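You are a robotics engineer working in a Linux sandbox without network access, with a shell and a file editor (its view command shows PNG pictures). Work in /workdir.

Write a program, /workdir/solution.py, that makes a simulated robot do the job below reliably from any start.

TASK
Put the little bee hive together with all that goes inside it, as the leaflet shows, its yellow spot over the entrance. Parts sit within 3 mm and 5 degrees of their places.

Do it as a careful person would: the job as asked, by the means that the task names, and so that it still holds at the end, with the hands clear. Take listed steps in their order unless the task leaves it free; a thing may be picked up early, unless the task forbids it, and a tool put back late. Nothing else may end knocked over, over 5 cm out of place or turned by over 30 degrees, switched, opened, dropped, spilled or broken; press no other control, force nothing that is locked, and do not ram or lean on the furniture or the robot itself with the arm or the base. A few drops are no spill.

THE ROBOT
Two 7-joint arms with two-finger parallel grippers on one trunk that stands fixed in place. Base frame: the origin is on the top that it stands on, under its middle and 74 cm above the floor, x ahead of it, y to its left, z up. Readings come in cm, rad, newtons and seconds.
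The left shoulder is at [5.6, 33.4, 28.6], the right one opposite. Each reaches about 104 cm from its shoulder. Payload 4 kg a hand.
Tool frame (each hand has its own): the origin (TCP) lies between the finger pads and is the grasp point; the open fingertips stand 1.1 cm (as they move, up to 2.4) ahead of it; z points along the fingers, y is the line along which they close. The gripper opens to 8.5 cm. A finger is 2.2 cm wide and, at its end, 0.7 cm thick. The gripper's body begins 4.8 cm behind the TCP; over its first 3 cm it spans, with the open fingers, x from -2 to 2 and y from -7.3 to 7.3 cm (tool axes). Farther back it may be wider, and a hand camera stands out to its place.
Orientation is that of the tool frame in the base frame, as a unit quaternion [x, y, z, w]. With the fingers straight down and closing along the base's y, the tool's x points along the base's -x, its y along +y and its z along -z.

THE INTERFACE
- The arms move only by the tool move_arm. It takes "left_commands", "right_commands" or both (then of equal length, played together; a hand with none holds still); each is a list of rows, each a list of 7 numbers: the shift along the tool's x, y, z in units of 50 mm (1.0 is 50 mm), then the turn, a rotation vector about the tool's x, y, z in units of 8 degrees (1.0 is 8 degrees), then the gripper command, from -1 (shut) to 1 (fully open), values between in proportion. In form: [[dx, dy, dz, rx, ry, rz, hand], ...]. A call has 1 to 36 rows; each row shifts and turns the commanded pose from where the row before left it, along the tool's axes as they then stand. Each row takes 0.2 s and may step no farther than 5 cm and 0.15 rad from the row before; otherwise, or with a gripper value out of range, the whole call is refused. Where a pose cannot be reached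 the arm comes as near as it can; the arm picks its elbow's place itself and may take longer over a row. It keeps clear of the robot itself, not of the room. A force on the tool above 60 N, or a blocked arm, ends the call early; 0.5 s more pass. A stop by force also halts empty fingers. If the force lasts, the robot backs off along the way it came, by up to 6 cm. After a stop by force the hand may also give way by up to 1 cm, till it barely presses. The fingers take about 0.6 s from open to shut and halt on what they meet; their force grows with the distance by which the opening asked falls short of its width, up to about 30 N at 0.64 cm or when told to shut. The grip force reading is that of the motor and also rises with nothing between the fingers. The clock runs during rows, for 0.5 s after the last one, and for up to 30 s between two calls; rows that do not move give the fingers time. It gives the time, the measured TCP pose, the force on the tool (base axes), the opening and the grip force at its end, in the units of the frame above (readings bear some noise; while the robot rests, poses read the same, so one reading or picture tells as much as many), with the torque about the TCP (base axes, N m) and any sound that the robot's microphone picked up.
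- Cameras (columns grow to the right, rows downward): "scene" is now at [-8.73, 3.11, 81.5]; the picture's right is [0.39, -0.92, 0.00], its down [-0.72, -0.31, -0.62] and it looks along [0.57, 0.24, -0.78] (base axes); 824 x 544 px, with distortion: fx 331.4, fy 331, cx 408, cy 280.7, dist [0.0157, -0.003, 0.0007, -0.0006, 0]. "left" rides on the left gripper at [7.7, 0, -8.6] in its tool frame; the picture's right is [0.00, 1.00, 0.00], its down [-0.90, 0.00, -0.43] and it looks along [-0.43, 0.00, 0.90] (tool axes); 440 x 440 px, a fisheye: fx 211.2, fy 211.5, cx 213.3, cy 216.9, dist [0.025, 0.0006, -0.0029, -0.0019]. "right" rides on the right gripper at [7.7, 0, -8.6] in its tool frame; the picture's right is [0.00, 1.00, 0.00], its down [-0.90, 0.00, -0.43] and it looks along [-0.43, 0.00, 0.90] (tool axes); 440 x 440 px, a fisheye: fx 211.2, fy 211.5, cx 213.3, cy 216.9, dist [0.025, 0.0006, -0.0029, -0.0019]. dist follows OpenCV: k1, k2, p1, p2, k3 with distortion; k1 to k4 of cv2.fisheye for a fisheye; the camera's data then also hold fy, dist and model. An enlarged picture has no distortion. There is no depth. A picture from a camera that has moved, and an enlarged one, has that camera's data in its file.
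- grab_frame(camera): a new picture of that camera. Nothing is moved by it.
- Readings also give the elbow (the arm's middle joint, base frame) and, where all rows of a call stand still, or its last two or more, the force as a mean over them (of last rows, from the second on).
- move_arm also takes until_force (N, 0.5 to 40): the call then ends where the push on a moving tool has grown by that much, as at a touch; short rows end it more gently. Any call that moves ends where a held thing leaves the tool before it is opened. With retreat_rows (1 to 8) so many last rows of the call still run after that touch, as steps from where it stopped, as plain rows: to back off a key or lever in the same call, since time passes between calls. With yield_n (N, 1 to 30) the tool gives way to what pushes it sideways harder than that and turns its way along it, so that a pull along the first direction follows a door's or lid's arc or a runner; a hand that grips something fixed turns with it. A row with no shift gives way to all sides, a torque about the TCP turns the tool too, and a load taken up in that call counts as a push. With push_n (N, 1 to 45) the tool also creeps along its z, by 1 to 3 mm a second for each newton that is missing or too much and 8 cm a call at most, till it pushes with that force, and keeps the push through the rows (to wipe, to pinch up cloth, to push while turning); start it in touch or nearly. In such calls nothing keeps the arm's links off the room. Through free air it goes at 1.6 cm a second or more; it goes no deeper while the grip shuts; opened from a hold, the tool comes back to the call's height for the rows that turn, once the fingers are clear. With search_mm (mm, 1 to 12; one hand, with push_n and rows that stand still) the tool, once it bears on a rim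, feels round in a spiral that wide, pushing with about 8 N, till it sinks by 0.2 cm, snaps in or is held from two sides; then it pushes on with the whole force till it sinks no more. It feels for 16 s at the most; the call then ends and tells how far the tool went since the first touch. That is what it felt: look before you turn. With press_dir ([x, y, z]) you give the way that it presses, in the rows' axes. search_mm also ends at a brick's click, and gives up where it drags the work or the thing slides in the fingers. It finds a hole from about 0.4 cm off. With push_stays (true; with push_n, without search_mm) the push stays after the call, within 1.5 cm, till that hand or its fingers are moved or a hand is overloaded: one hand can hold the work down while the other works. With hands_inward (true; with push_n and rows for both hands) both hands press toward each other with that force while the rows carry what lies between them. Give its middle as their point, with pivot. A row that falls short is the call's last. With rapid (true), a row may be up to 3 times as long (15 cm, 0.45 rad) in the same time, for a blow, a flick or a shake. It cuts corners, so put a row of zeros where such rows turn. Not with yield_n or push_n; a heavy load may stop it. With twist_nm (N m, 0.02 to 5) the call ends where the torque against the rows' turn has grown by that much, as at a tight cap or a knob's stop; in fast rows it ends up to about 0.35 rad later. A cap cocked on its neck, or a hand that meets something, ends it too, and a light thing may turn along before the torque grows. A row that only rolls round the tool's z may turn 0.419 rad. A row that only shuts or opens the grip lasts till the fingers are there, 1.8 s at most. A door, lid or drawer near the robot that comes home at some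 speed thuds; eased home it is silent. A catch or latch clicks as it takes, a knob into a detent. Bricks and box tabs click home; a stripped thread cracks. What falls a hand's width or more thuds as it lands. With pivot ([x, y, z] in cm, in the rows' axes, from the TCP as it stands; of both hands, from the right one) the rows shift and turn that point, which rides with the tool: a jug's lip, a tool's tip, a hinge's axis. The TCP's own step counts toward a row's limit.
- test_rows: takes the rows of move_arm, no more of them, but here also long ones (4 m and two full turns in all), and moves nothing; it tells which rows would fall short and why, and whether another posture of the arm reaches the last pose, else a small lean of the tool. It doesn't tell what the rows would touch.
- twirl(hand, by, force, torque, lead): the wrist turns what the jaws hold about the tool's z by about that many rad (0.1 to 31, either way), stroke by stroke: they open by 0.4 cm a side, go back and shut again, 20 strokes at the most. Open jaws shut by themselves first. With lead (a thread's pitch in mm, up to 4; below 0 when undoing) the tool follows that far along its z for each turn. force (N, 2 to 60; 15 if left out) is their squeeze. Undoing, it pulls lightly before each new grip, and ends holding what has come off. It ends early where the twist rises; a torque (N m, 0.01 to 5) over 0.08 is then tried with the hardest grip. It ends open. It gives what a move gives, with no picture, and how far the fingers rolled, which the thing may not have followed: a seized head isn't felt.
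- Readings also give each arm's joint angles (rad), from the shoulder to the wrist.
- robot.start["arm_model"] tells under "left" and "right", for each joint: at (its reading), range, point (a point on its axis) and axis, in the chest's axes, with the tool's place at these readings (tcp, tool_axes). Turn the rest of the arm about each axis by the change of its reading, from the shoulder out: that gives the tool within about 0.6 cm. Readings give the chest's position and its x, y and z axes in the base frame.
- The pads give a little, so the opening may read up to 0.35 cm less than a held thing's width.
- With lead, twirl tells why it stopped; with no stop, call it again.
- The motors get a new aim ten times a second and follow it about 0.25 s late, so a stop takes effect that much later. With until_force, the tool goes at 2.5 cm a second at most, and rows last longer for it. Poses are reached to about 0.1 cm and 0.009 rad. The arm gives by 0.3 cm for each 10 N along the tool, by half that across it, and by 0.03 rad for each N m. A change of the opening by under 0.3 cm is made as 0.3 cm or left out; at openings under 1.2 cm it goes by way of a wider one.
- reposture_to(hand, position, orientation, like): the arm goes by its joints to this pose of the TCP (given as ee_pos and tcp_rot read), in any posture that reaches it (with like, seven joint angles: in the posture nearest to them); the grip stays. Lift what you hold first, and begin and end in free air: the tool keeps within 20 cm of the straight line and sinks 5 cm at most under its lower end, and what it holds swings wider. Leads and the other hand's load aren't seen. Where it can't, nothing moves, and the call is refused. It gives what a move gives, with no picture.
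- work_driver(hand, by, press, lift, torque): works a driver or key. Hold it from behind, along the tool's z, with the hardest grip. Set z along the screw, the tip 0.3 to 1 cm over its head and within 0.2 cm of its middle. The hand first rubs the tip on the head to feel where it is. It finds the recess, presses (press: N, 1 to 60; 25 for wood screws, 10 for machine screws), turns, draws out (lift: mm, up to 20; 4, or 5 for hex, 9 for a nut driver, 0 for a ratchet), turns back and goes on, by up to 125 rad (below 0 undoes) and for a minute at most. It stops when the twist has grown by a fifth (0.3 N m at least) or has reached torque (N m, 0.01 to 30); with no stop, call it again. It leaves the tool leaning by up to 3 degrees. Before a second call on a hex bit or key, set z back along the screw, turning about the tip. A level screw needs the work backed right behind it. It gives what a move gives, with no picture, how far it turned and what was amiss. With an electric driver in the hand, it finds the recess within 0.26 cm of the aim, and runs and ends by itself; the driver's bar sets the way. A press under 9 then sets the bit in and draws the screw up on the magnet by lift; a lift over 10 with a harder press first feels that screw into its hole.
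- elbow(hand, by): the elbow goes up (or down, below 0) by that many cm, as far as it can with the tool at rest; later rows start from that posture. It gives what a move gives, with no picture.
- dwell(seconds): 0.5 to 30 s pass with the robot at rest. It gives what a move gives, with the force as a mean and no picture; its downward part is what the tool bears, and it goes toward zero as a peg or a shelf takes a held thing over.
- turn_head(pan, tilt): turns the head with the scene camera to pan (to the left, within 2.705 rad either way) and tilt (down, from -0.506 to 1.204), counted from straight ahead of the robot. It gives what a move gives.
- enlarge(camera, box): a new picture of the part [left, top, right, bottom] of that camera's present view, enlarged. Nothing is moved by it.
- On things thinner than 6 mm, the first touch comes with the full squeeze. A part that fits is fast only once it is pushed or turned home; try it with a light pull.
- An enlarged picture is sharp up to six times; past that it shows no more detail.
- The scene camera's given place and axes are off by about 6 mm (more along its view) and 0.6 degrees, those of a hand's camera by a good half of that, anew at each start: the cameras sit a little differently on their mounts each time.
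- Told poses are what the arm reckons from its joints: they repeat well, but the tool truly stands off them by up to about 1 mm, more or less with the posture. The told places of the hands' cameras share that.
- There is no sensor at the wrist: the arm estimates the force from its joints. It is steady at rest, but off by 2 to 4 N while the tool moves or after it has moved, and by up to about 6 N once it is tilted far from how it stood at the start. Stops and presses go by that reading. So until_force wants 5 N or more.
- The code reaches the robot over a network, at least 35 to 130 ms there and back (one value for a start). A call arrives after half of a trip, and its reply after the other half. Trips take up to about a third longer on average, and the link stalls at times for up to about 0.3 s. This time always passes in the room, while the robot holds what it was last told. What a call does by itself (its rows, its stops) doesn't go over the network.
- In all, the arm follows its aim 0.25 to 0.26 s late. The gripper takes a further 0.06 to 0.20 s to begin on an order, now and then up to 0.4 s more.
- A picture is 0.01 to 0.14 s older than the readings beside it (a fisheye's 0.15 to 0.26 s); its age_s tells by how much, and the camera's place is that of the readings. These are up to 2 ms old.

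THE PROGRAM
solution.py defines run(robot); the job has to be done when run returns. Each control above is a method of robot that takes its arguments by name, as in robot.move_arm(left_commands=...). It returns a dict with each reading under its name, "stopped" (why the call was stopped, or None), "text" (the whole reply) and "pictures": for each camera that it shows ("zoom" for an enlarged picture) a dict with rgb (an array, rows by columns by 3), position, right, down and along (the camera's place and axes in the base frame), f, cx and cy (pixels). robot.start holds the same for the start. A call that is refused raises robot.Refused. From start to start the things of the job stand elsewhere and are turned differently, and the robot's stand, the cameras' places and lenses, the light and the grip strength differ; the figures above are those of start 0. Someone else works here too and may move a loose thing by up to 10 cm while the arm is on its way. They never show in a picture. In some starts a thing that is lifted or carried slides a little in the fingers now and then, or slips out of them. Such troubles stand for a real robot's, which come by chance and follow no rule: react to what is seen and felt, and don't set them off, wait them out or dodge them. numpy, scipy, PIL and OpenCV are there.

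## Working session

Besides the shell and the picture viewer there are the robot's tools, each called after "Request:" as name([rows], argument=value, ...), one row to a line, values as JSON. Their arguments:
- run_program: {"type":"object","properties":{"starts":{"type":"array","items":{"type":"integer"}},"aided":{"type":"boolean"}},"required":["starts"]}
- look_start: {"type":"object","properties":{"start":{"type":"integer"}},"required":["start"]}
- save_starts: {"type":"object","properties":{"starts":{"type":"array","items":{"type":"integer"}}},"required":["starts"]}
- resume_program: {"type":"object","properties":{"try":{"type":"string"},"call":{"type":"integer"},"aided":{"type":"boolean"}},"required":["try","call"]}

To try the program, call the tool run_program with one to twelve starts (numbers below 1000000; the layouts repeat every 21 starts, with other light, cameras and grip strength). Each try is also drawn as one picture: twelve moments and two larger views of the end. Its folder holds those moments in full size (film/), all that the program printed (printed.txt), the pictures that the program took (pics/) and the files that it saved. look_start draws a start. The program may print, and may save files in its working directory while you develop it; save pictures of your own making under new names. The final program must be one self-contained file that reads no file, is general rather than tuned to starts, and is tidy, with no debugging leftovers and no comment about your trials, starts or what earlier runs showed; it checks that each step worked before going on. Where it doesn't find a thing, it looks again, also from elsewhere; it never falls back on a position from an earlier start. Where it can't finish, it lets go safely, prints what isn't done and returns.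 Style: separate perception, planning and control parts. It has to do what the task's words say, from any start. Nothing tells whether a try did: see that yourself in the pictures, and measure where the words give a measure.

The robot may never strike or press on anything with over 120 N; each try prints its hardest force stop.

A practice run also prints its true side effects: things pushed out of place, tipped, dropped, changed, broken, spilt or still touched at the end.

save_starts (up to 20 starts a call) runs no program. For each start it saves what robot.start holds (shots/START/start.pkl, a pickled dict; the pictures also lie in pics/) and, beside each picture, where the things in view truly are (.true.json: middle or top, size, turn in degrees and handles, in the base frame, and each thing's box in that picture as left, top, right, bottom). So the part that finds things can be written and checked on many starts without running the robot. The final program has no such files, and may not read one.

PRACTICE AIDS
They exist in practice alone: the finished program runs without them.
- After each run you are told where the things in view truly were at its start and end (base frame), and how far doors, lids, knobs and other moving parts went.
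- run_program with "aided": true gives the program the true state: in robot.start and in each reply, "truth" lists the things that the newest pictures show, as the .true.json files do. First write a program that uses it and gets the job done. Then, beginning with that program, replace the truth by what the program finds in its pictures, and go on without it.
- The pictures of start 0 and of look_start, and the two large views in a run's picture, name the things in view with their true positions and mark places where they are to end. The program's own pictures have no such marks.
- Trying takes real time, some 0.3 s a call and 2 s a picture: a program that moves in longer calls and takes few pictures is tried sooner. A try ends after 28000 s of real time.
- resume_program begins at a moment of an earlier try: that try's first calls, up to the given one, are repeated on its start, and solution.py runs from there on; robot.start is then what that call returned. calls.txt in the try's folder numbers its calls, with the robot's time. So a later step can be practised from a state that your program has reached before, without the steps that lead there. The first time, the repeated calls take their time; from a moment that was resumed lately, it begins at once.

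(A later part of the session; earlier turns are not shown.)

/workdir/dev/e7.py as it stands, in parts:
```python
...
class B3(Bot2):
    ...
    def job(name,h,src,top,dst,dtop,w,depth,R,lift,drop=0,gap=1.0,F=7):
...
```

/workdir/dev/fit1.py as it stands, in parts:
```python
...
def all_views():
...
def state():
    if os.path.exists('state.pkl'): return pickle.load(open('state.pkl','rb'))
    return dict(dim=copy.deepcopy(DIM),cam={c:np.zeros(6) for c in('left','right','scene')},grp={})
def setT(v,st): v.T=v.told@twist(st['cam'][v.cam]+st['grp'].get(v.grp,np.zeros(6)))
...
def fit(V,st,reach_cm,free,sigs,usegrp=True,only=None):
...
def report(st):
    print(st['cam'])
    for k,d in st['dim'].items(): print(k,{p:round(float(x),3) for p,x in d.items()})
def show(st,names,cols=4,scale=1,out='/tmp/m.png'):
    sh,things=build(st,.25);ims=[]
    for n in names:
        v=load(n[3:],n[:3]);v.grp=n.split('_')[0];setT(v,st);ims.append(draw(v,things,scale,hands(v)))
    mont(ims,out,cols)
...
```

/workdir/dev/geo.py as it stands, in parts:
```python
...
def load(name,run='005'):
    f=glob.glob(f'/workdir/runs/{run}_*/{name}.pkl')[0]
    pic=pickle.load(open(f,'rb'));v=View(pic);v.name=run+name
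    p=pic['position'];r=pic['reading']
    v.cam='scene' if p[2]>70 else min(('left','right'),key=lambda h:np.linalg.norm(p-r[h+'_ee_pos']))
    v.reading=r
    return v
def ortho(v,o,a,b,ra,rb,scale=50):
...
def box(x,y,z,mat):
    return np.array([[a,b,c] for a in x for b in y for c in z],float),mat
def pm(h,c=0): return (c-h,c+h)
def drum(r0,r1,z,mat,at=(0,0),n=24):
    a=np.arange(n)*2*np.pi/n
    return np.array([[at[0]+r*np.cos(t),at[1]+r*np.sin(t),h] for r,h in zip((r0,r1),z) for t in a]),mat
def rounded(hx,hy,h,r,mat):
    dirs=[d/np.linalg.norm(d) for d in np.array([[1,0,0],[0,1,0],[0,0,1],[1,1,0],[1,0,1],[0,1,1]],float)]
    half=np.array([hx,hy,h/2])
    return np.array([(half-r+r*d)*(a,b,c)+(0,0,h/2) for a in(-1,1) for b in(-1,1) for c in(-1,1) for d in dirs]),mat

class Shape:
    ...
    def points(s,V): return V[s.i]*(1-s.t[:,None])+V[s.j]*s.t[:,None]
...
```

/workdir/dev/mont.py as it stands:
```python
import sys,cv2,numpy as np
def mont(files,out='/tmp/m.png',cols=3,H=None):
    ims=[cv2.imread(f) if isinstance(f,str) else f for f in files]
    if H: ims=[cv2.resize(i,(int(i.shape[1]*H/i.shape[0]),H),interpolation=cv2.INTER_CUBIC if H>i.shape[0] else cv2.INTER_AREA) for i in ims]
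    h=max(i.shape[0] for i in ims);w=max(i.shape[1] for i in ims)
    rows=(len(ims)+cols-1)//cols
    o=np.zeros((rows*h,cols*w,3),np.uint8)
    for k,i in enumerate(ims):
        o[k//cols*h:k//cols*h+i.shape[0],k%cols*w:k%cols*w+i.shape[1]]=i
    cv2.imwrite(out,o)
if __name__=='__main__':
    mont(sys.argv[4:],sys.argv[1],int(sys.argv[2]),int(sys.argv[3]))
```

```bash
cd /workdir/dev; cp state.pkl state_old.pkl; cat > pmodel.py <<'EOF'
from geo import *
DIM=dict(
 body=dict(skin=5.8,inner=5.2,end=8.3,n0=-6.78,pitch=2.7,nw=0.75,ch=0.2,nd=0.7,g=3.08,gw=0.25,rail=0.3,rx=4.8,f=5.95,gc=0.17,sy=-4.45,sz=6.5,sr=1.3),
 floor=dict(x0=-8.75,x1=8.75,hy=10.6,z1=1.2,z2=2.6,cx=-1.25,e0=-7.55,e1=-1.35,wall=1.2,c0=0.1,c1=0.6,c2=1.05,cz=3.55,cz0=2.85,sl=3.0,bl=5.0,f0=2.0,f1=7.0),
 crown=dict(z0=1.2,z1=1.7,wall=0.6,y1=-2.75,r1=0.68,y2=5.0,r2=1.17),
 roof=dict(hx=7.2,hy=10.3,z0=4.57,z1=5.17,gx=0.9,gy=5.9,inset=0.01),
 feeder=dict(hx=5.0,wall=0.3,lw=0.7,l0=6.0,l1=7.5),
 frame=dict(z0=8.6,sx=4.75,sw=0.52,sy=0.69,bz=0.53,by=0.69,wx=0.1),
 excl=dict(z0=10.6,sw=0.9,bz=1.6),
 block=dict(nw=0.9,nz=0.77),
 fondant=dict(r=0.3),
 cork=dict(r0=1.05,r1=1.17,z=0.7,r2=1.6),
 plug=dict(r=1.1,z=2.45,rs=0.6),
 board=dict(rx=3.0,rw=0.5,sl=0.8,se=0.26,rz=2.4,y0=-41,y1=-17.0,hr=1.1,hz=3.5,px=8.5),
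)
def prism(x,sec,mat): return np.array([[a,y,z] for a in x for y,z in sec],float),mat
def body(d):
    S=[box(pm(d['inner']),(s*d['end'],s*9.5),(0,10),'blue') for s in(-1,1)]
    cuts=[-9.5]+[c+s*d['nw'] for c in[d['n0']+k*d['pitch'] for k in range(4)]+[d['f']] for s in(-1,1)]+[9.5]
    lo=10-d['nd'];c=d['ch']
    for s in(-1,1):
        x=(s*d['inner'],s*d['skin'])
        S.append(box((s*d['skin'],s*6.4),pm(9.5),(0,10),'blue'))
        S.append(box(x,pm(9.5),(0,lo),'wood'))
        for a,b in zip(cuts[::2],cuts[1::2]):
            S.append(prism(x,[(a,lo),(a,10-c),(a+c*(a>-9),10),(b-c*(b<9),10),(b,10-c),(b,lo)],'wood'))
        for q in(-1,1):
            a=d['g']+q*d['gw'];b=a+q*d['rail']
            S.append(prism((s*d['rx'],s*d['inner']),[(a,0),(a,10-d['gc']),(a+q*d['gc'],10),(b,10),(b,0)],'wood'))
    t=np.arange(24)*np.pi/12
    S.append(prism((6.3,6.41),np.c_[d['sy']+d['sr']*np.cos(t),d['sz']+d['sr']*np.sin(t)],'yellow'))
    return S
def floor(d):
    cx=d['cx'];z=(d['z1'],d['z2']);w=d['wall']
    S=[box((d['x0'],d['x1']),pm(d['hy']),(0,d['z1']),'cream'),box((cx-6.4,cx-6.4+w),pm(9.5),z,'cream'),
       box((cx+6.4-w,cx+6.4),(-9.5,d['e0']),z,'cream'),box((cx+6.4-w,cx+6.4),(d['e1'],9.5),z,'cream')]
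    S+=[box(pm(6.4-w,cx),(s*(9.5-w),s*9.5),z,'cream') for s in(-1,1)]
    sec=[(d['c0'],d['z1']),(d['c0'],d['cz0']),(d['c1'],d['cz']),(d['c2'],d['cz']),(d['c2'],d['z1'])]
    for s in(-1,1): S.append((np.array([[x,s*(9.5+o),h] for x in pm(d['sl'],cx) for o,h in sec]),'cream'))
    S.append((np.array([[cx-6.4-o,y,h] for y in pm(d['bl']) for o,h in sec]),'cream'))
    S.append((np.array([[cx+6.4+o,y,h] for y in (d['f0'],d['f1']) for o,h in sec]),'cream'))
    return S
def crown(d):
    w=d['wall'];S=[box(pm(6.4-w),pm(9.5-w),(d['z0'],d['z1']),'ply')]
    for s in(-1,1): S+=[box((s*(6.4-w),s*6.4),pm(9.5),(0,3.7),'wood'),box(pm(6.4-w),(s*(9.5-w),s*9.5),(0,3.7),'wood')]
    S+=[drum(d['r'+k],d['r'+k],(d['z1']-.1,d['z1']+.01),'hole',(0,d['y'+k])) for k in'12']
    return S
def roof(d):
    return [box(pm(d['hx']-d['inset']),pm(d['hy']-d['inset']),(0,d['z0']),'cream'),box(pm(d['hx']),pm(d['hy']),(d['z0'],d['z1']),'tin'),box(pm(d['gx']),pm(d['gy']),(d['z1'],7.2),'cream')]
def feeder(d):
    h,w=d['hx'],d['wall'];S=[box(pm(h),pm(2.1),(0,w),'orange')]
    for s in(-1,1): S+=[box(pm(h),(s*(2.1-w),s*2.1),(w,7.5),'orange'),box((s*(h-w),s*h),pm(2.1-w),(w,7.5),'orange'),box((s*h,s*5.7),pm(d['lw']),(d['l0'],d['l1']),'orange')]
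    return S
def frame(d):
    i=d['sx']-d['sw']
    return [box(pm(5.7),pm(.7),(d['z0'],10.1),'wood'),box(pm(i),pm(d['by']),(0,d['bz']),'wood'),box(pm(i),pm(d['wx']),(d['bz'],d['z0']),'wax')]+[box((s*i,s*d['sx']),pm(d['sy']),(0,d['z0']),'wood') for s in(-1,1)]
def excl(d):
    i=5.1-d['sw']
    return [box(pm(5.1),pm(.2),(d['z0'],12.1),'green'),box(pm(i),pm(.2),(0,d['bz']),'green')]+[box((s*i,s*5.1),pm(.2),(0,d['z0']),'green') for s in(-1,1)]
def block(d):
    return [box(pm(.6),pm(3),(d['nz'],1.4),'red')]+[box(pm(.6),(s*d['nw'],s*3),(0,d['nz']),'red') for s in(-1,1)]
def fondant(d): return [rounded(4.45,1.6,6.8,d['r'],'white')]
def cork(d): return [drum(d['r0'],d['r1'],(0,d['z']),'cork'),drum(d['r2'],d['r2'],(d['z'],2.1),'cork')]
def plug(d): return [drum(d['rs'],d['rs'],(0,d['z']),'yellow'),drum(d['r'],d['r'],(d['z'],3.8),'yellow')]
def board(d):
    S=[box(pm(16),pm(43),(0,.9),'board'),drum(d['hr'],d['hr'],(.9,d['hz']),'wood',(11.5,4))]
    cuts=[d['y0']]+[y+s*d['sl'] for y in(-39,-34,-29,-24) for s in(-1,1)]+[-19-d['se'],-19+d['se'],d['y1']]
    for s in(-1,1): S+=[box(pm(d['rw'],d['px']+s*d['rx']),cuts[k:k+2],(.9,.9+d['rz']),'wood') for k in range(0,len(cuts),2)]
    return S
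PLACE=[('board',(63,13,0)),('body',(54.5,-14,.9)),('floor',(58.25,13,.9)),('crown',(72,45,.9)),('roof',(55,42,.9)),('feeder',(72,29,.9)),('excl',(71.5,-6,.9)),('block',(74.5,8.5,.9)),('fondant',(73,.5,.9)),('cork',(74.5,22.2,.9)),('plug',(74.5,17,1.1))]+[('frame',(71.5,y,.9)) for y in(-26,-21,-16,-11)]
EOF
cat > fit3.py <<'EOF'
from fit1 import *
V=all_views();st=state()
st['dim']=copy.deepcopy(DIM)
free=list(st['dim'])
fit(V,st,.25,[],[.08,.05,.03],True)
fit(V,st,.2,free,[.05,.03,.02],True)
fit(V,st,.2,free,[.03,.02],True)
report(st)
print([v.name for v in V])
show(st,['005'+n for n in'g_f1 g_f2 n_b1 n_b3 q_b1 q_b2 m_body o_body m_ex i_feed b_pc b_blk'.split()])
EOF
time python3 fit3.py
```

```text
inl 0.696737652307199 196605
inl 0.6998036136162341 196520
inl 0.7003499485225713 196805
{'left': array([ 0.022, -0.214, -0.348,  0.001,  0.003,  0.005]), 'right': array([-0.091, -0.203, -0.062,  0.004, -0.001, -0.002]), 'scene': array([-0.348,  0.139,  0.154,  0.007,  0.   , -0.004])}
body {'skin': 5.808, 'inner': 5.193, 'end': 8.31, 'n0': -6.816, 'pitch': 2.702, 'nw': 0.78, 'ch': 0.192, 'nd': 0.691, 'g': 3.089, 'gw': 0.245, 'rail': 0.331, 'rx': 4.816, 'f': 5.996, 'gc': 0.144, 'sy': -4.647, 'sz': 6.846, 'sr': 1.27}
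floor {'x0': -8.767, 'x1': 8.729, 'hy': 10.59, 'z1': 1.145, 'z2': 2.58, 'cx': -1.263, 'e0': -7.562, 'e1': -1.366, 'wall': 1.182, 'c0': 0.065, 'c1': 0.489, 'c2': 1.012, 'cz': 3.519, 'cz0': 2.736, 'sl': 3.007, 'bl': 5.003, 'f0': 1.999, 'f1': 6.999}
crown {'z0': 1.204, 'z1': 1.757, 'wall': 0.599, 'y1': -2.761, 'r1': 0.673, 'y2': 4.992, 'r2': 1.163}
roof {'hx': 7.181, 'hy': 10.267, 'z0': 4.574, 'z1': 5.165, 'gx': 0.86, 'gy': 5.909, 'inset': -0.004}
feeder {'hx': 4.986, 'wall': 0.299, 'lw': 0.691, 'l0': 5.993, 'l1': 7.503}
frame {'z0': 8.583, 'sx': 4.76, 'sw': 0.53, 'sy': 0.687, 'bz': 0.615, 'by': 0.68, 'wx': 0.149}
excl {'z0': 10.563, 'sw': 0.875, 'bz': 1.596}
block {'nw': 0.907, 'nz': 0.769}
fondant {'r': 0.314}
cork {'r0': 1.091, 'r1': 1.17, 'z': 0.688, 'r2': 1.599}
plug {'r': 1.087, 'z': 2.542, 'rs': 0.6}
board {'rx': 3.001, 'rw': 0.504, 'sl': 0.792, 'se': 0.263, 'rz': 2.403, 'y0': -41.001, 'y1': -17.004, 'hr': 1.102, 'hz': 3.659, 'px': 8.516}
['004bo', '004bo_a', '004bo_b', '004bo_c', '004bo_d', '004bo_e', '004bp', '004bp_a', '004bp_b', '004bp_c', '004bp_d', '004bp_e', '004bq', '004bq_a', '004bq_ex', '004cr', '004cr_crown', '004cr_feed', '004cr_roof', '004fe', '004fe_crown', '004fe_feed', '004fl', '004fl_a', '004fl_b', '004fl_c', '004fl_d', '004fl_e', '004ro', '004ro_roof', '004sc', '004sc_blk', '004sc_body', '004sc_crown', '004sc_feed', '004sc_floor', '004sc_fr', '004sc_plug', '004sc_roof', '004sd', '004sd_a', '004sd_fr', '004se', '004se_a', '004se_fr', '004sm', '004sm_blk', '004sm_cork', '004sm_feed', '004sm_plug', '005a', '005a_blk', '005a_feed', '005a_floor', '005a_fond', '005a_pc', '005b', '005b_blk', '005b_ex', '005b_feed', '005b_fond', '005b_pc', '005c', '005c_crown', '005c_feed', '005d', '005d_crown', '005d_roof', '005e', '005e2', '005e2_blk', '005e2_crown', '005e2_feed',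 '005e2_floor', '005e2_pc', '005e2_roof', '005e_crown', '005e_feed', '005e_floor', '005e_roof', '005f', '005f_blk', '005f_feed', '005f_floor', '005f_pc', '005g', '005g_f1', '005g_f2', '005g_f3', '005g_f4', '005g_floor', '005h', '005h_blk', '005h_feed', '005h_floor', '005h_pc', '005i', '005i_blk', '005i_crown', '005i_feed', '005i_pc', '005j', '005j_crown', '005j_feed', '005j_roof', '005k', '005k_crown', '005k_roof', '005l', '005l_crown', '005l_roof', '005m', '005m_body', '005m_ex', '005m_fond', '005n', '005n_b1', '005n_b2', '005n_b3', '005n_b4', '005n_body', '005o', '005o_body', '005o_ex', '005o_fond', '005o_fr11', '005o_fr16', '005p', '005p_b1', '005p_b2', '005p_b3', '005p_b4', '005p_body', '005p_floor', '005q', '005q_b1', '005q_b2', '005q_b3', '005q_b4', '005q_body', '005q_ex', '005q_fond', '005q_fr11', '005q_fr16', '005r', '005r_body', '005r_fr26', '005s', '005s_body', '005s_fr26', '005t', '005t_body', '005t_floor']
real	0m11.697s
user	0m12.509s
sys	0m0.640s
```

View /tmp/m.png

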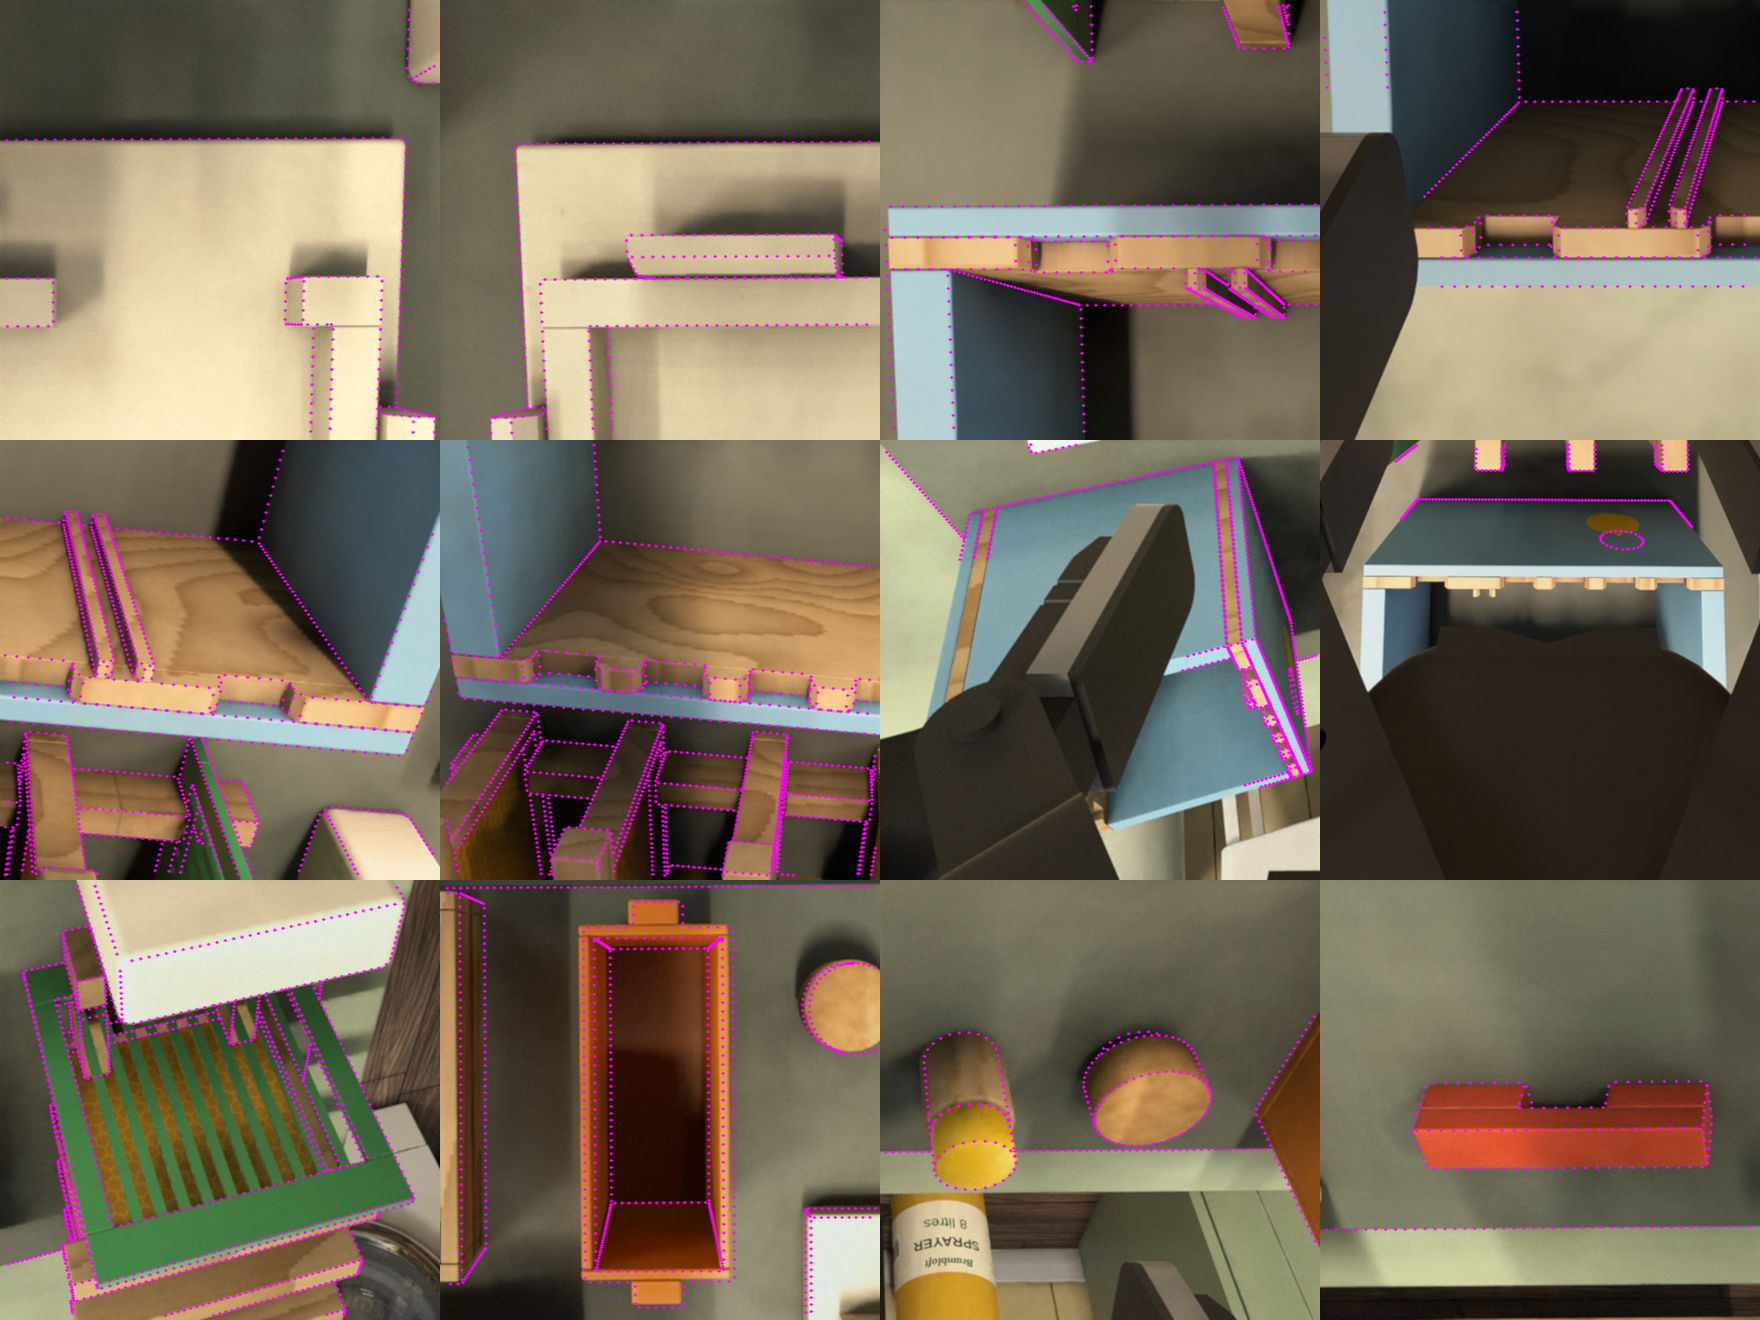

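```bash
cd /workdir/dev; grep -h -A1 "placed" ../runs/010_start3/printed.txt | cut -c1-260; grep -h -A1 "placed" ../runs/009_start0/printed.txt | cut -c1-200 | head -30
cat > /tmp/a.py <<'EOF'
import sys;sys.path.insert(0,'/workdir/dev')
from fit1 import *
st=state();ims=[]
for n in['o_body','r_body','s_body']:
    v=load(n,'005');v.grp='005'+n.split('_')[0];setT(v,st)
    ims.append(ortho(v,(54.5+6.4,-14,.9),(0,1,0),(0,0,1),(-10,2),(-1,11),40))
mont(ims,'/tmp/m.png',3)
EOF
python3 /tmp/a.py; python3 -c "
import pickle;s=pickle.load(open('/workdir/shots/3/start.pkl','rb'));print(s.keys());print(s['arm_model']['left']['range']);print(s['pictures']['scene'].keys())"; cat ../shots/3/pics/000_scene.true.json | head -c 1500
```

```text
   placed 49.0 [([57.8, 13.5, 2.8], 90.0, 0)]
   want [57.8  13.55  3.5 ]
--
   placed 79.0 [([52.0, 18.0, 8.5], 90.0, 0)]
   want [46.2 18.  13.5]
--
   placed 103.2 [([52.1, 21.2, 8.2], 90.0, 0)]
   want [52.   21.08 14.2 ]
--
   placed 133.5 [([66.5, -21.0, 6.0], 90.0, 0), ([66.5, -16.0, 6.0], 90.0, 0), ([66.5, -11.0, 6.0], 90.0, 0), ([51.9, 19.3, 9.4], 90.0, 0)]
   want [52.  19.3 14.3]
--
   placed 163.3 [([66.5, -21.0, 6.0], 90.0, 0), ([66.5, -16.0, 6.0], 90.0, 0), ([52.0, 16.6, 9.4], 90.0, 0), ([51.9, 19.5, 9.4], 90.0, 0)]
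   want [52.  16.6 14.3]
--
   placed 193.3 [([66.5, -21.0, 6.0], 90.0, 0), ([52.1, 13.9, 9.4], 90.0, 0), ([52.0, 16.8, 9.4], 90.0, 0), ([51.9, 19.5, 9.4], 90.0, 0)]
   want [52.  13.9 14.3]
--
   placed 223.0 [([52.0, 11.1, 9.4], 90.0, 0), ([52.1, 14.0, 9.4], 90.0, 0), ([52.0, 16.7, 9.4], 90.0, 0), ([51.9, 19.4, 9.4], 90.0, 0)]
   want [52.  11.2 14.3]
--
   placed 253.3 [([52.0, 24.0, 10.7], 90.0, 0)]
   want [52.   23.95 14.3 ]
--
   placed 281.3 [([52.1, 24.1, 10.7], 93.0, 0)]
   want [52.   23.95 13.9 ]
--
   placed 309.5 [([52.1, 17.9, 15.4], 90.0, 0)]
   want [45.9 18.  17.2]
--
   placed 336.8 [([52.1, 23.0, 15.7], 90.0, 0)]
   want [52.  23.  16.6]
--
   placed 364.8 [([52.0, 15.2, 14.7], 90.0, 0)]
   want [52.   15.25 16.6 ]
--
   placed 393.6 [([52.0, 18.0, 16.3], 90.0, 0)]
   want [52.  18.  19.8]
dict_keys(['stopped', 'text', 'time_s', 'left_ee_pos', 'left_tcp_rot', 'left_ft_force', 'left_ft_torque', 'left_grip_width', 'left_grasp_force', 'left_joint angles', 'left_elbow', 'right_ee_pos', 'right_tcp_rot', 'right_ft_force', 'right_ft_torque', 'right_grip_width', 'right_grasp_force', 'right_joint angles', 'right_elbow', 'chest position', 'chest axes', 'head pan, tilt', 'pictures', 'arm_model'])
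[[-3.05433, 3.05433], [-2.19911, 2.19911], [-3.05433, 3.05433], [0.03491, 2.53073], [-3.05433, 3.05433], [-2.04204, 2.04204], [-3.05433, 3.05433]]
dict_keys(['position', 'right', 'down', 'along', 'f', 'cx', 'cy', 'fy', 'dist', 'model', 'age_s', 'rgb'])
{"time_s": 0.0, "things": [{"name": "entrance block", "centre": [69.5, 13.5, 1.6], "size": [6.0, 1.2, 1.4], "yaw": 90.0, "tilt": 0, "foot_top_z": [0.9, 2.3], "box": [426, 291, 446, 300]}, {"name": "hive body", "centre": [49.5, -9.0, 5.9], "size": [19.0, 12.8, 10.0], "yaw": 90.0, "tilt": 0, "foot_top_z": [0.9, 10.9], "box": [466, 316, 554, 396]}, {"name": "wax frame", "centre": [66.5, -21.0, 6.0], "size": [1.4, 11.4, 10.1], "yaw": 90.0, "tilt": 0, "foot_top_z": [0.9, 11.0], "box": [548, 287, 565, 339]}, {"name": "wax frame", "centre": [66.5, -16.0, 6.0], "size": [1.4, 11.4, 10.1], "yaw": 90.0, "tilt": 0, "foot_top_z": [0.9, 11.0], "box": [531, 284, 545, 329]}, {"name": "wax frame", "centre": [66.5, -11.0, 6.0], "size": [1.4, 11.4, 10.1], "yaw": 90.0, "tilt": 0, "foot_top_z": [0.9, 11.0], "box": [514, 282, 527, 324]}, {"name": "wax frame", "centre": [66.5, -6.0, 6.0], "size": [1.4, 11.4, 10.1], "yaw": 90.0, "tilt": 0, "foot_top_z": [0.9, 11.0], "box": [496, 278, 509, 321]}, {"name": "queen excluder", "centre": [66.5, -1.0, 7.0], "size": [0.4, 10.2, 12.1], "yaw": 90.0, "tilt": 0, "foot_top_z": [0.9, 13.0], "box": [481, 272, 490, 317]}, {"name": "frame feeder", "centre": [67.0, 34.0, 4.7], "size": [4.2, 11.4, 7.5], "yaw": 90.0, "tilt": 0, "foot_top_z": [0.9, 8.4], "box": [358, 260, 382, 302]}, {"name": "fondant block", "centre": [68.0, 5.5, 4.3], "size": [3.2, 8.9, 6.8], "yaw": 90.0, "tilt": 0, "foot_top_z": [0.9, 7.7], "box": [453, 279, 471, 315]}, {"name": "crown board", "centr
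```

View /tmp/m.png

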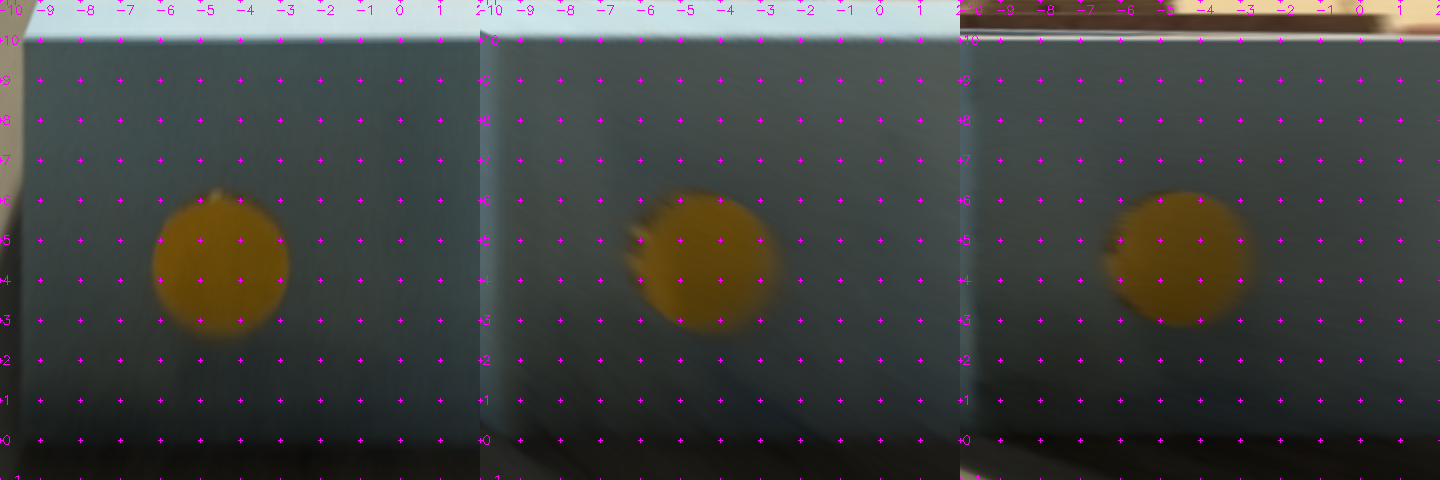

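```bash
mkdir -p /workdir/src; cd /workdir/src; cat > a_geometry.py <<'EOF'
"""Puts a little bee hive together with two arms and three cameras.

Lengths are in cm and angles in rad. A pose is a 4 x 4 matrix in the base frame.
The sections are: geometry, the kit, perception, planning, control and the job.
"""
from dataclasses import dataclass, field
from functools import cached_property, lru_cache
from itertools import product

import cv2
import numpy as np
from scipy.spatial import ConvexHull
from scipy.spatial.transform import Rotation

# ======================================================================== geometry

X, Y, Z = np.eye(3)


def pose(position=(0, 0, 0), turn=(0, 0, 0)):
    """The pose with this position and this rotation vector or matrix."""
    turn = np.asarray(turn, float)
    result = np.eye(4)
    result[:3, :3] = turn if turn.ndim == 2 else cv2.Rodrigues(turn)[0]
    result[:3, 3] = position
    return result


def inverse(frame):
    return pose(-frame[:3, :3].T @ frame[:3, 3], frame[:3, :3].T)


def transform(frame, points):
    return np.asarray(points) @ frame[:3, :3].T + frame[:3, 3]


def shifted(frame, shift):
    return pose(shift) @ frame


def turned(frame, turn, pivot):
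    """The frame after a turn about a point."""
    return pose(pivot, turn) @ pose(-np.asarray(pivot)) @ frame


def turn_of(frame):
    return Rotation.from_matrix(frame[:3, :3]).as_rotvec()


def angle_between(one, other):
    return np.linalg.norm(turn_of(inverse(one) @ other))


def length(vectors):
    return np.linalg.norm(vectors, axis=-1)


def unit(vectors):
    return vectors / (length(vectors)[..., None] + 1e-12)


def span(half, middle=0.0):
    return middle - half, middle + half


def steps(reach, step):
    """Evenly spaced values from -reach to reach, with 0 among them."""
    count = int(round(reach / step))
    return np.arange(-count, count + 1) * step


def box(xs, ys, zs, material):
    return np.array(list(product(xs, ys, zs)), float), material


def prism(axis, ends, section, material):
    """A convex section drawn along an axis (0, 1 or 2)."""
    return np.array([np.insert(corner, axis, end) for end in ends
                     for corner in np.asarray(section, float)]), material


def circle(radius, middle=(0, 0), corners=24):
    angles = np.arange(corners) * 2 * np.pi / corners
    return radius * np.c_[np.cos(angles), np.sin(angles)] + middle


def rounded_box(half_x, half_y, height, radius, material):
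    ways = unit(np.array([way for way in product((0, 1), repeat=3) if 0 < sum(way) < 3], float))
    corner = np.array([half_x, half_y, height / 2]) - radius + radius * ways
    return np.concatenate([corner * signs for signs in product((-1, 1), repeat=3)]) + Z * height / 2, material


class Shape:
    """A union of convex solids, each given by its corners and its material."""

    def __init__(self, solids):
        self.hulls = [ConvexHull(corners) for corners, _ in solids]
        self.materials = np.array([material for _, material in solids])
        planes = [hull.equations[np.unique(hull.equations.round(4) + 0.0, axis=0, return_index=True)[1]]
                  for hull in self.hulls]
        self.batches = []
        for count in sorted({len(each) for each in planes}):
            members = [k for k, each in enumerate(planes) if len(each) == count]
            self.batches.append((members, np.array([planes[k] for k in members], np.float32)))
        corners = np.concatenate([corners for corners, _ in solids])
        self.corners = corners[ConvexHull(corners).vertices]
        self.low, self.high = corners.min(0), corners.max(0)
        self.middle = (self.low + self.high) / 2
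        self.radius = length(corners - self.middle).max()

    def distances(self, points):
        """Points by solids: about how far each point lies outside each solid."""
        result = np.empty((len(points), len(self.hulls)), np.float32)
        for members, planes in self.batches:
            heights = planes[..., :3].transpose(1, 0, 2) @ points.T.astype(np.float32)
            result[:, members] = (heights + planes[..., 3].T[..., None]).max(0).T
        return result

    def solid_at(self, points):
        distances = self.distances(points)
        return np.where(distances.min(1) < 0, distances.argmin(1), -1)

    def cast(self, origin, rays, swell=0.0):
        """How far each unit ray goes before it meets the shape."""
        depth = np.full(len(rays), np.inf, np.float32)
        offset = self.middle - origin
        near = np.flatnonzero(offset @ offset - (rays @ offset) ** 2 < (self.radius + 2 * abs(swell)) ** 2)
        for _, planes in self.batches if len(near) else ():
            room = (swell - planes[..., 3] - planes[..., :3] @ origin.astype(np.float32)).T[..., None]
            rate = planes[..., :3].transpose(1, 0, 2) @ rays[near].T.astype(np.float32)
            rate[np.abs(rate) < 1e-7] = 1e-7
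            reach = room / rate
            enter, leave = np.where(rate < 0, reach, 0).max(0), np.where(rate > 0, reach, np.inf).min(0)
            depth[near] = np.minimum(depth[near], np.where(enter < leave, enter, np.inf).min(0))
        return depth

    @cached_property
    def edges(self):
        """Points along the edges: place, direction and the normals of the two faces."""
        spacing = np.clip(self.radius / 25, 0.2, 1.0)
        rows = []
        for k, hull in enumerate(self.hulls):
            normals = hull.equations[:, :3]
            for face, (corners, neighbours) in enumerate(zip(hull.simplices, hull.neighbors)):
                for opposite, other in enumerate(neighbours):
                    if other > face and normals[face] @ normals[other] < 0.9995:
                        start, end = hull.points[np.delete(corners, opposite)]
                        count = max(1, round(length(end - start) / spacing))
                        rows += [(start + (end - start) * (i + 0.5) / count, unit(end - start),
                                  normals[face], normals[other], (k, k, k)) for i in range(count)]
        place, way, one, two, owner = np.array(rows).transpose(1, 0, 2)
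        owner = owner[:, 0].astype(int)
        beside, other_side, beyond = (self.solid_at(place + 0.03 * shift)
                                      for shift in (one - two, two - one, one + two))
        alike = lambda solid: (solid >= 0) & (solid != owner) & (self.materials[solid] == self.materials[owner])
        seam = (alike(beside) & (other_side < 0) | alike(other_side) & (beside < 0)) & (beyond < 0)
        buried = (beside >= 0) & (other_side >= 0) & (beyond >= 0)
        keep = ~(seam & ((one * two).sum(1) < 0.8)) & ~buried
        return place[keep], way[keep], one[keep], two[keep]

    @cached_property
    def faces(self):
        """Points spread over the open surface: place, normal and material."""
        random = np.random.default_rng(0)
        triangles = np.concatenate([hull.points[hull.simplices] for hull in self.hulls])
        normals = np.concatenate([hull.equations[:, :3] for hull in self.hulls])
        materials = np.repeat(self.materials, [len(hull.simplices) for hull in self.hulls])
        areas = length(np.cross(triangles[:, 1] - triangles[:, 0], triangles[:, 2] - triangles[:, 0]))
        chosen = random.choice(len(areas), 900, p=areas / areas.sum())
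        place = np.einsum("nk,nkd->nd", random.dirichlet((1, 1, 1), len(chosen)), triangles[chosen])
        bare = self.solid_at(place + 0.02 * normals[chosen]) < 0
        return place[bare], normals[chosen][bare], materials[chosen][bare]

    @cached_property
    def skin(self):
        """Points that stand for the shape in tests for room."""
        return np.concatenate([self.corners, self.edges[0][::2], self.faces[0][:200]])

    def in_sight(self, eye, points):
        """Which of the shape's own points it does not hide from the eye."""
        rays = points - eye
        return self.cast(eye, unit(rays), -0.002) > length(rays) - 0.06

    def edges_in_sight(self, eye, among=slice(None)):
        """Creases that face the eye and the outlines of round faces."""
        place, _, one, two = (each[among] for each in self.edges)
        first, second = ((eye - place) * one).sum(1) > 0, ((eye - place) * two).sum(1) > 0
        shown = np.where((one * two).sum(1) < 0.8, first | second, first != second)
        shown[shown] = self.in_sight(eye, place[shown])
        return shown

    def faces_in_sight(self, eye, among=slice(None)):
        place, normal, _ = (each[among] for each in self.faces)
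        shown = (unit(eye - place) * normal).sum(1) > 0.15
        shown[shown] = self.in_sight(eye, place[shown])
        return shown
EOF
cat > b_kit.py <<'EOF'


# ======================================================================== the kit
# Each part has its origin under its middle; x points to the hive's front, z up.

SIDES = (-1, 1)
FRAME_SLOTS = (1.3, -1.4, -4.1, -6.8)
GROOVE, FEEDER_SLOT, ENTRANCE = 3.1, 6.0, -4.45
SMALL_HOLE, BIG_HOLE = -2.75, 5.0
BOARD_HEIGHT = 0.9


def floor_solids():
    middle, rim = -1.25, (1.2, 2.6)
    cleat = np.array([(0.08, 1.2), (0.08, 2.8), (0.52, 3.53), (1.02, 3.53), (1.02, 1.2)])
    solids = [box(span(8.75), span(10.6), (0, 1.2), "cream"),
              box(span(0.6, middle - 5.8), span(9.5), rim, "cream"),
              box(span(0.6, middle + 5.8), (-9.5, ENTRANCE - 3.1), rim, "cream"),
              box(span(0.6, middle + 5.8), (ENTRANCE + 3.1, 9.5), rim, "cream"),
              prism(1, span(5), cleat * (-1, 1) + (middle - 6.4, 0), "cream"),
              prism(1, (2, 7), cleat + (middle + 6.4, 0), "cream")]
    for side in SIDES:
        solids += [box(span(5.2, middle), span(0.6, side * 8.9), rim, "cream"),
                   prism(0, span(3, middle), (cleat + (9.5, 0)) * (side, 1), "cream")]
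    return solids


def block_solids():
    return [box(span(0.6), span(3), (0.77, 1.4), "red"),
            *(box(span(0.6), (side * 0.9, side * 3), (0, 0.77), "red") for side in SIDES)]


def body_solids():
    cuts = [-9.5, *(edge for y in sorted((*FRAME_SLOTS, FEEDER_SLOT)) for edge in span(0.79, y)), 9.5]
    rail = np.array([(0.25, 0), (0.25, 9.85), (0.4, 10), (0.57, 10), (0.57, 0)])
    solids = [prism(0, (6.3, 6.41), circle(1.7, (ENTRANCE, 4.5)), "yellow")]
    for side in SIDES:
        lining = span(0.3, side * 5.5)
        solids += [box(span(5.2), span(0.6, side * 8.9), (0, 10), "blue"),
                   box(span(0.3, side * 6.1), span(9.5), (0, 10), "blue"),
                   box(lining, span(9.5), (0, 9.35), "wood")]
        solids += [prism(0, lining, [(a, 9.35), (a, 9.8), (a + 0.2 * (a > -9), 10),
                                     (b - 0.2 * (b < 9), 10), (b, 9.8), (b, 9.35)], "wood")
                   for a, b in zip(cuts[::2], cuts[1::2])]
        solids += [prism(0, span(0.2, side * 5), rail * (way, 1) + (GROOVE, 0), "wood") for way in SIDES]
    return solids


def excluder_solids():
    return [box(span(5.1), span(0.2), (10.6, 12.1), "green"),
            box(span(4.2), span(0.2), (0, 1.6), "green"),
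            box(span(4.2), span(0.19), (1.6, 10.6), "grid"),
            *(box(span(0.45, side * 4.65), span(0.2), (0, 10.6), "green") for side in SIDES)]


def frame_solids():
    return [box(span(5.7), span(0.7), (8.6, 10.1), "wood"),
            box(span(4.23), span(0.69), (0, 0.6), "wood"),
            box(span(4.23), span(0.15), (0.6, 8.6), "wax"),
            *(box((side * 4.23, side * 4.76), span(0.69), (0, 8.6), "wood") for side in SIDES)]


def feeder_solids():
    solids = [box(span(5), span(2.1), (0, 0.35), "orange")]
    for side in SIDES:
        solids += [box(span(5), span(0.15, side * 1.95), (0.35, 7.5), "orange"),
                   box(span(0.15, side * 4.85), span(1.8), (0.35, 7.5), "orange"),
                   box(span(0.35, side * 5.35), span(0.7), (6, 7.5), "orange")]
    return solids


def crown_solids():
    solids = [box(span(5.8), span(8.9), (1.2, 1.77), "wood"),
              prism(2, (1.7, 1.78), circle(0.68, (0, SMALL_HOLE)), "hole"),
              prism(2, (1.7, 1.78), circle(1.17, (0, BIG_HOLE)), "hole")]
    for side in SIDES:
        solids += [box(span(0.3, side * 6.1), span(9.5), (0, 3.7), "wood"),
                   box(span(5.8), span(0.3, side * 9.2), (0, 3.7), "wood")]
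    return solids


def stopper_solids(stem, cap, neck, height, material):
    return [prism(2, (0, neck), circle(stem), material), prism(2, (neck, height), circle(cap), material)]


def roof_solids():
    return [box(span(7.19), span(10.28), (0, 4.57), "cream"),
            box(span(7.19), span(10.28), (4.57, 5.17), "tin"),
            box(span(0.88), span(5.9), (5.17, 7.2), "cream")]


SHAPES = {
    "board": Shape([box(span(16), span(43), (0, BOARD_HEIGHT), "slate")]),
    "floor": Shape(floor_solids()),
    "block": Shape(block_solids()),
    "body": Shape(body_solids()),
    "excluder": Shape(excluder_solids()),
    "frame": Shape(frame_solids()),
    "feeder": Shape(feeder_solids()),
    "fondant": Shape([rounded_box(4.45, 1.6, 6.8, 0.3, "white")]),
    "crown": Shape(crown_solids()),
    "cork": Shape(stopper_solids(1.13, 1.6, 0.7, 2.1, "wood")),
    "plug": Shape(stopper_solids(0.6, 1.1, 2.5, 3.8, "yellow")),
    "roof": Shape(roof_solids()),
}
EOF
cat > /workdir/dev/col1.py <<'EOF'
import sys,json,pickle,time;sys.path.insert(0,'/workdir/dev')
exec(open('/workdir/src/a_geometry.py').read()+open('/workdir/src/b_kit.py').read())
import geo
from geo import View,sample
NAMES={'entrance block':'block','hive body':'body','wax frame':'frame','queen excluder':'excluder','frame feeder':'feeder','fondant block':'fondant','crown board':'crown','feed hole cork':'cork','queen cell plug':'plug','hive roof':'roof','hive floor':'floor'}
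OFF=[('board',0,0,0),('body',-8.5,-27,.9),('floor',-4.75,0,.9),('roof',-8,29,.9),('crown',9,32,.9),('feeder',9,16,.9),('cork',11.5,9.2,.9),('plug',11.5,4,1.1),('block',11.5,-4.5,.9),('fondant',10,-12.5,.9),('excluder',8.5,-19,.9)]+[('frame',8.5,y,.9) for y in(-24,-29,-34,-39)]
from mont import mont
ims=[];ims2=[]
for s in range(20):
    st=pickle.load(open(f'/workdir/shots/{s}/start.pkl','rb'))
    ims.append(st['pictures']['scene']['rgb'][150:420,230:680,::-1])
    ims2+= [st['pictures'][h]['rgb'][::2,::2,::-1] for h in('left','right')]
mont(ims,'/tmp/m.png',4);mont(ims2,'/tmp/m2.png',8)
t=time.time()
for k,s in SHAPES.items(): print(k,len(s.edges[0]),len(s.faces[0]),len(s.skin))
print(time.time()-t)
EOF
python3 /workdir/dev/col1.py
```

```text
board 476 900 446
floor 1057 765 748
block 212 695 314
body 1778 510 1121
excluder 724 810 570
frame 768 836 596
feeder 688 826 560
fondant 996 900 746
crown 888 834 652
cork 384 738 464
plug 528 825 536
roof 696 545 560
0.11496949195861816
```

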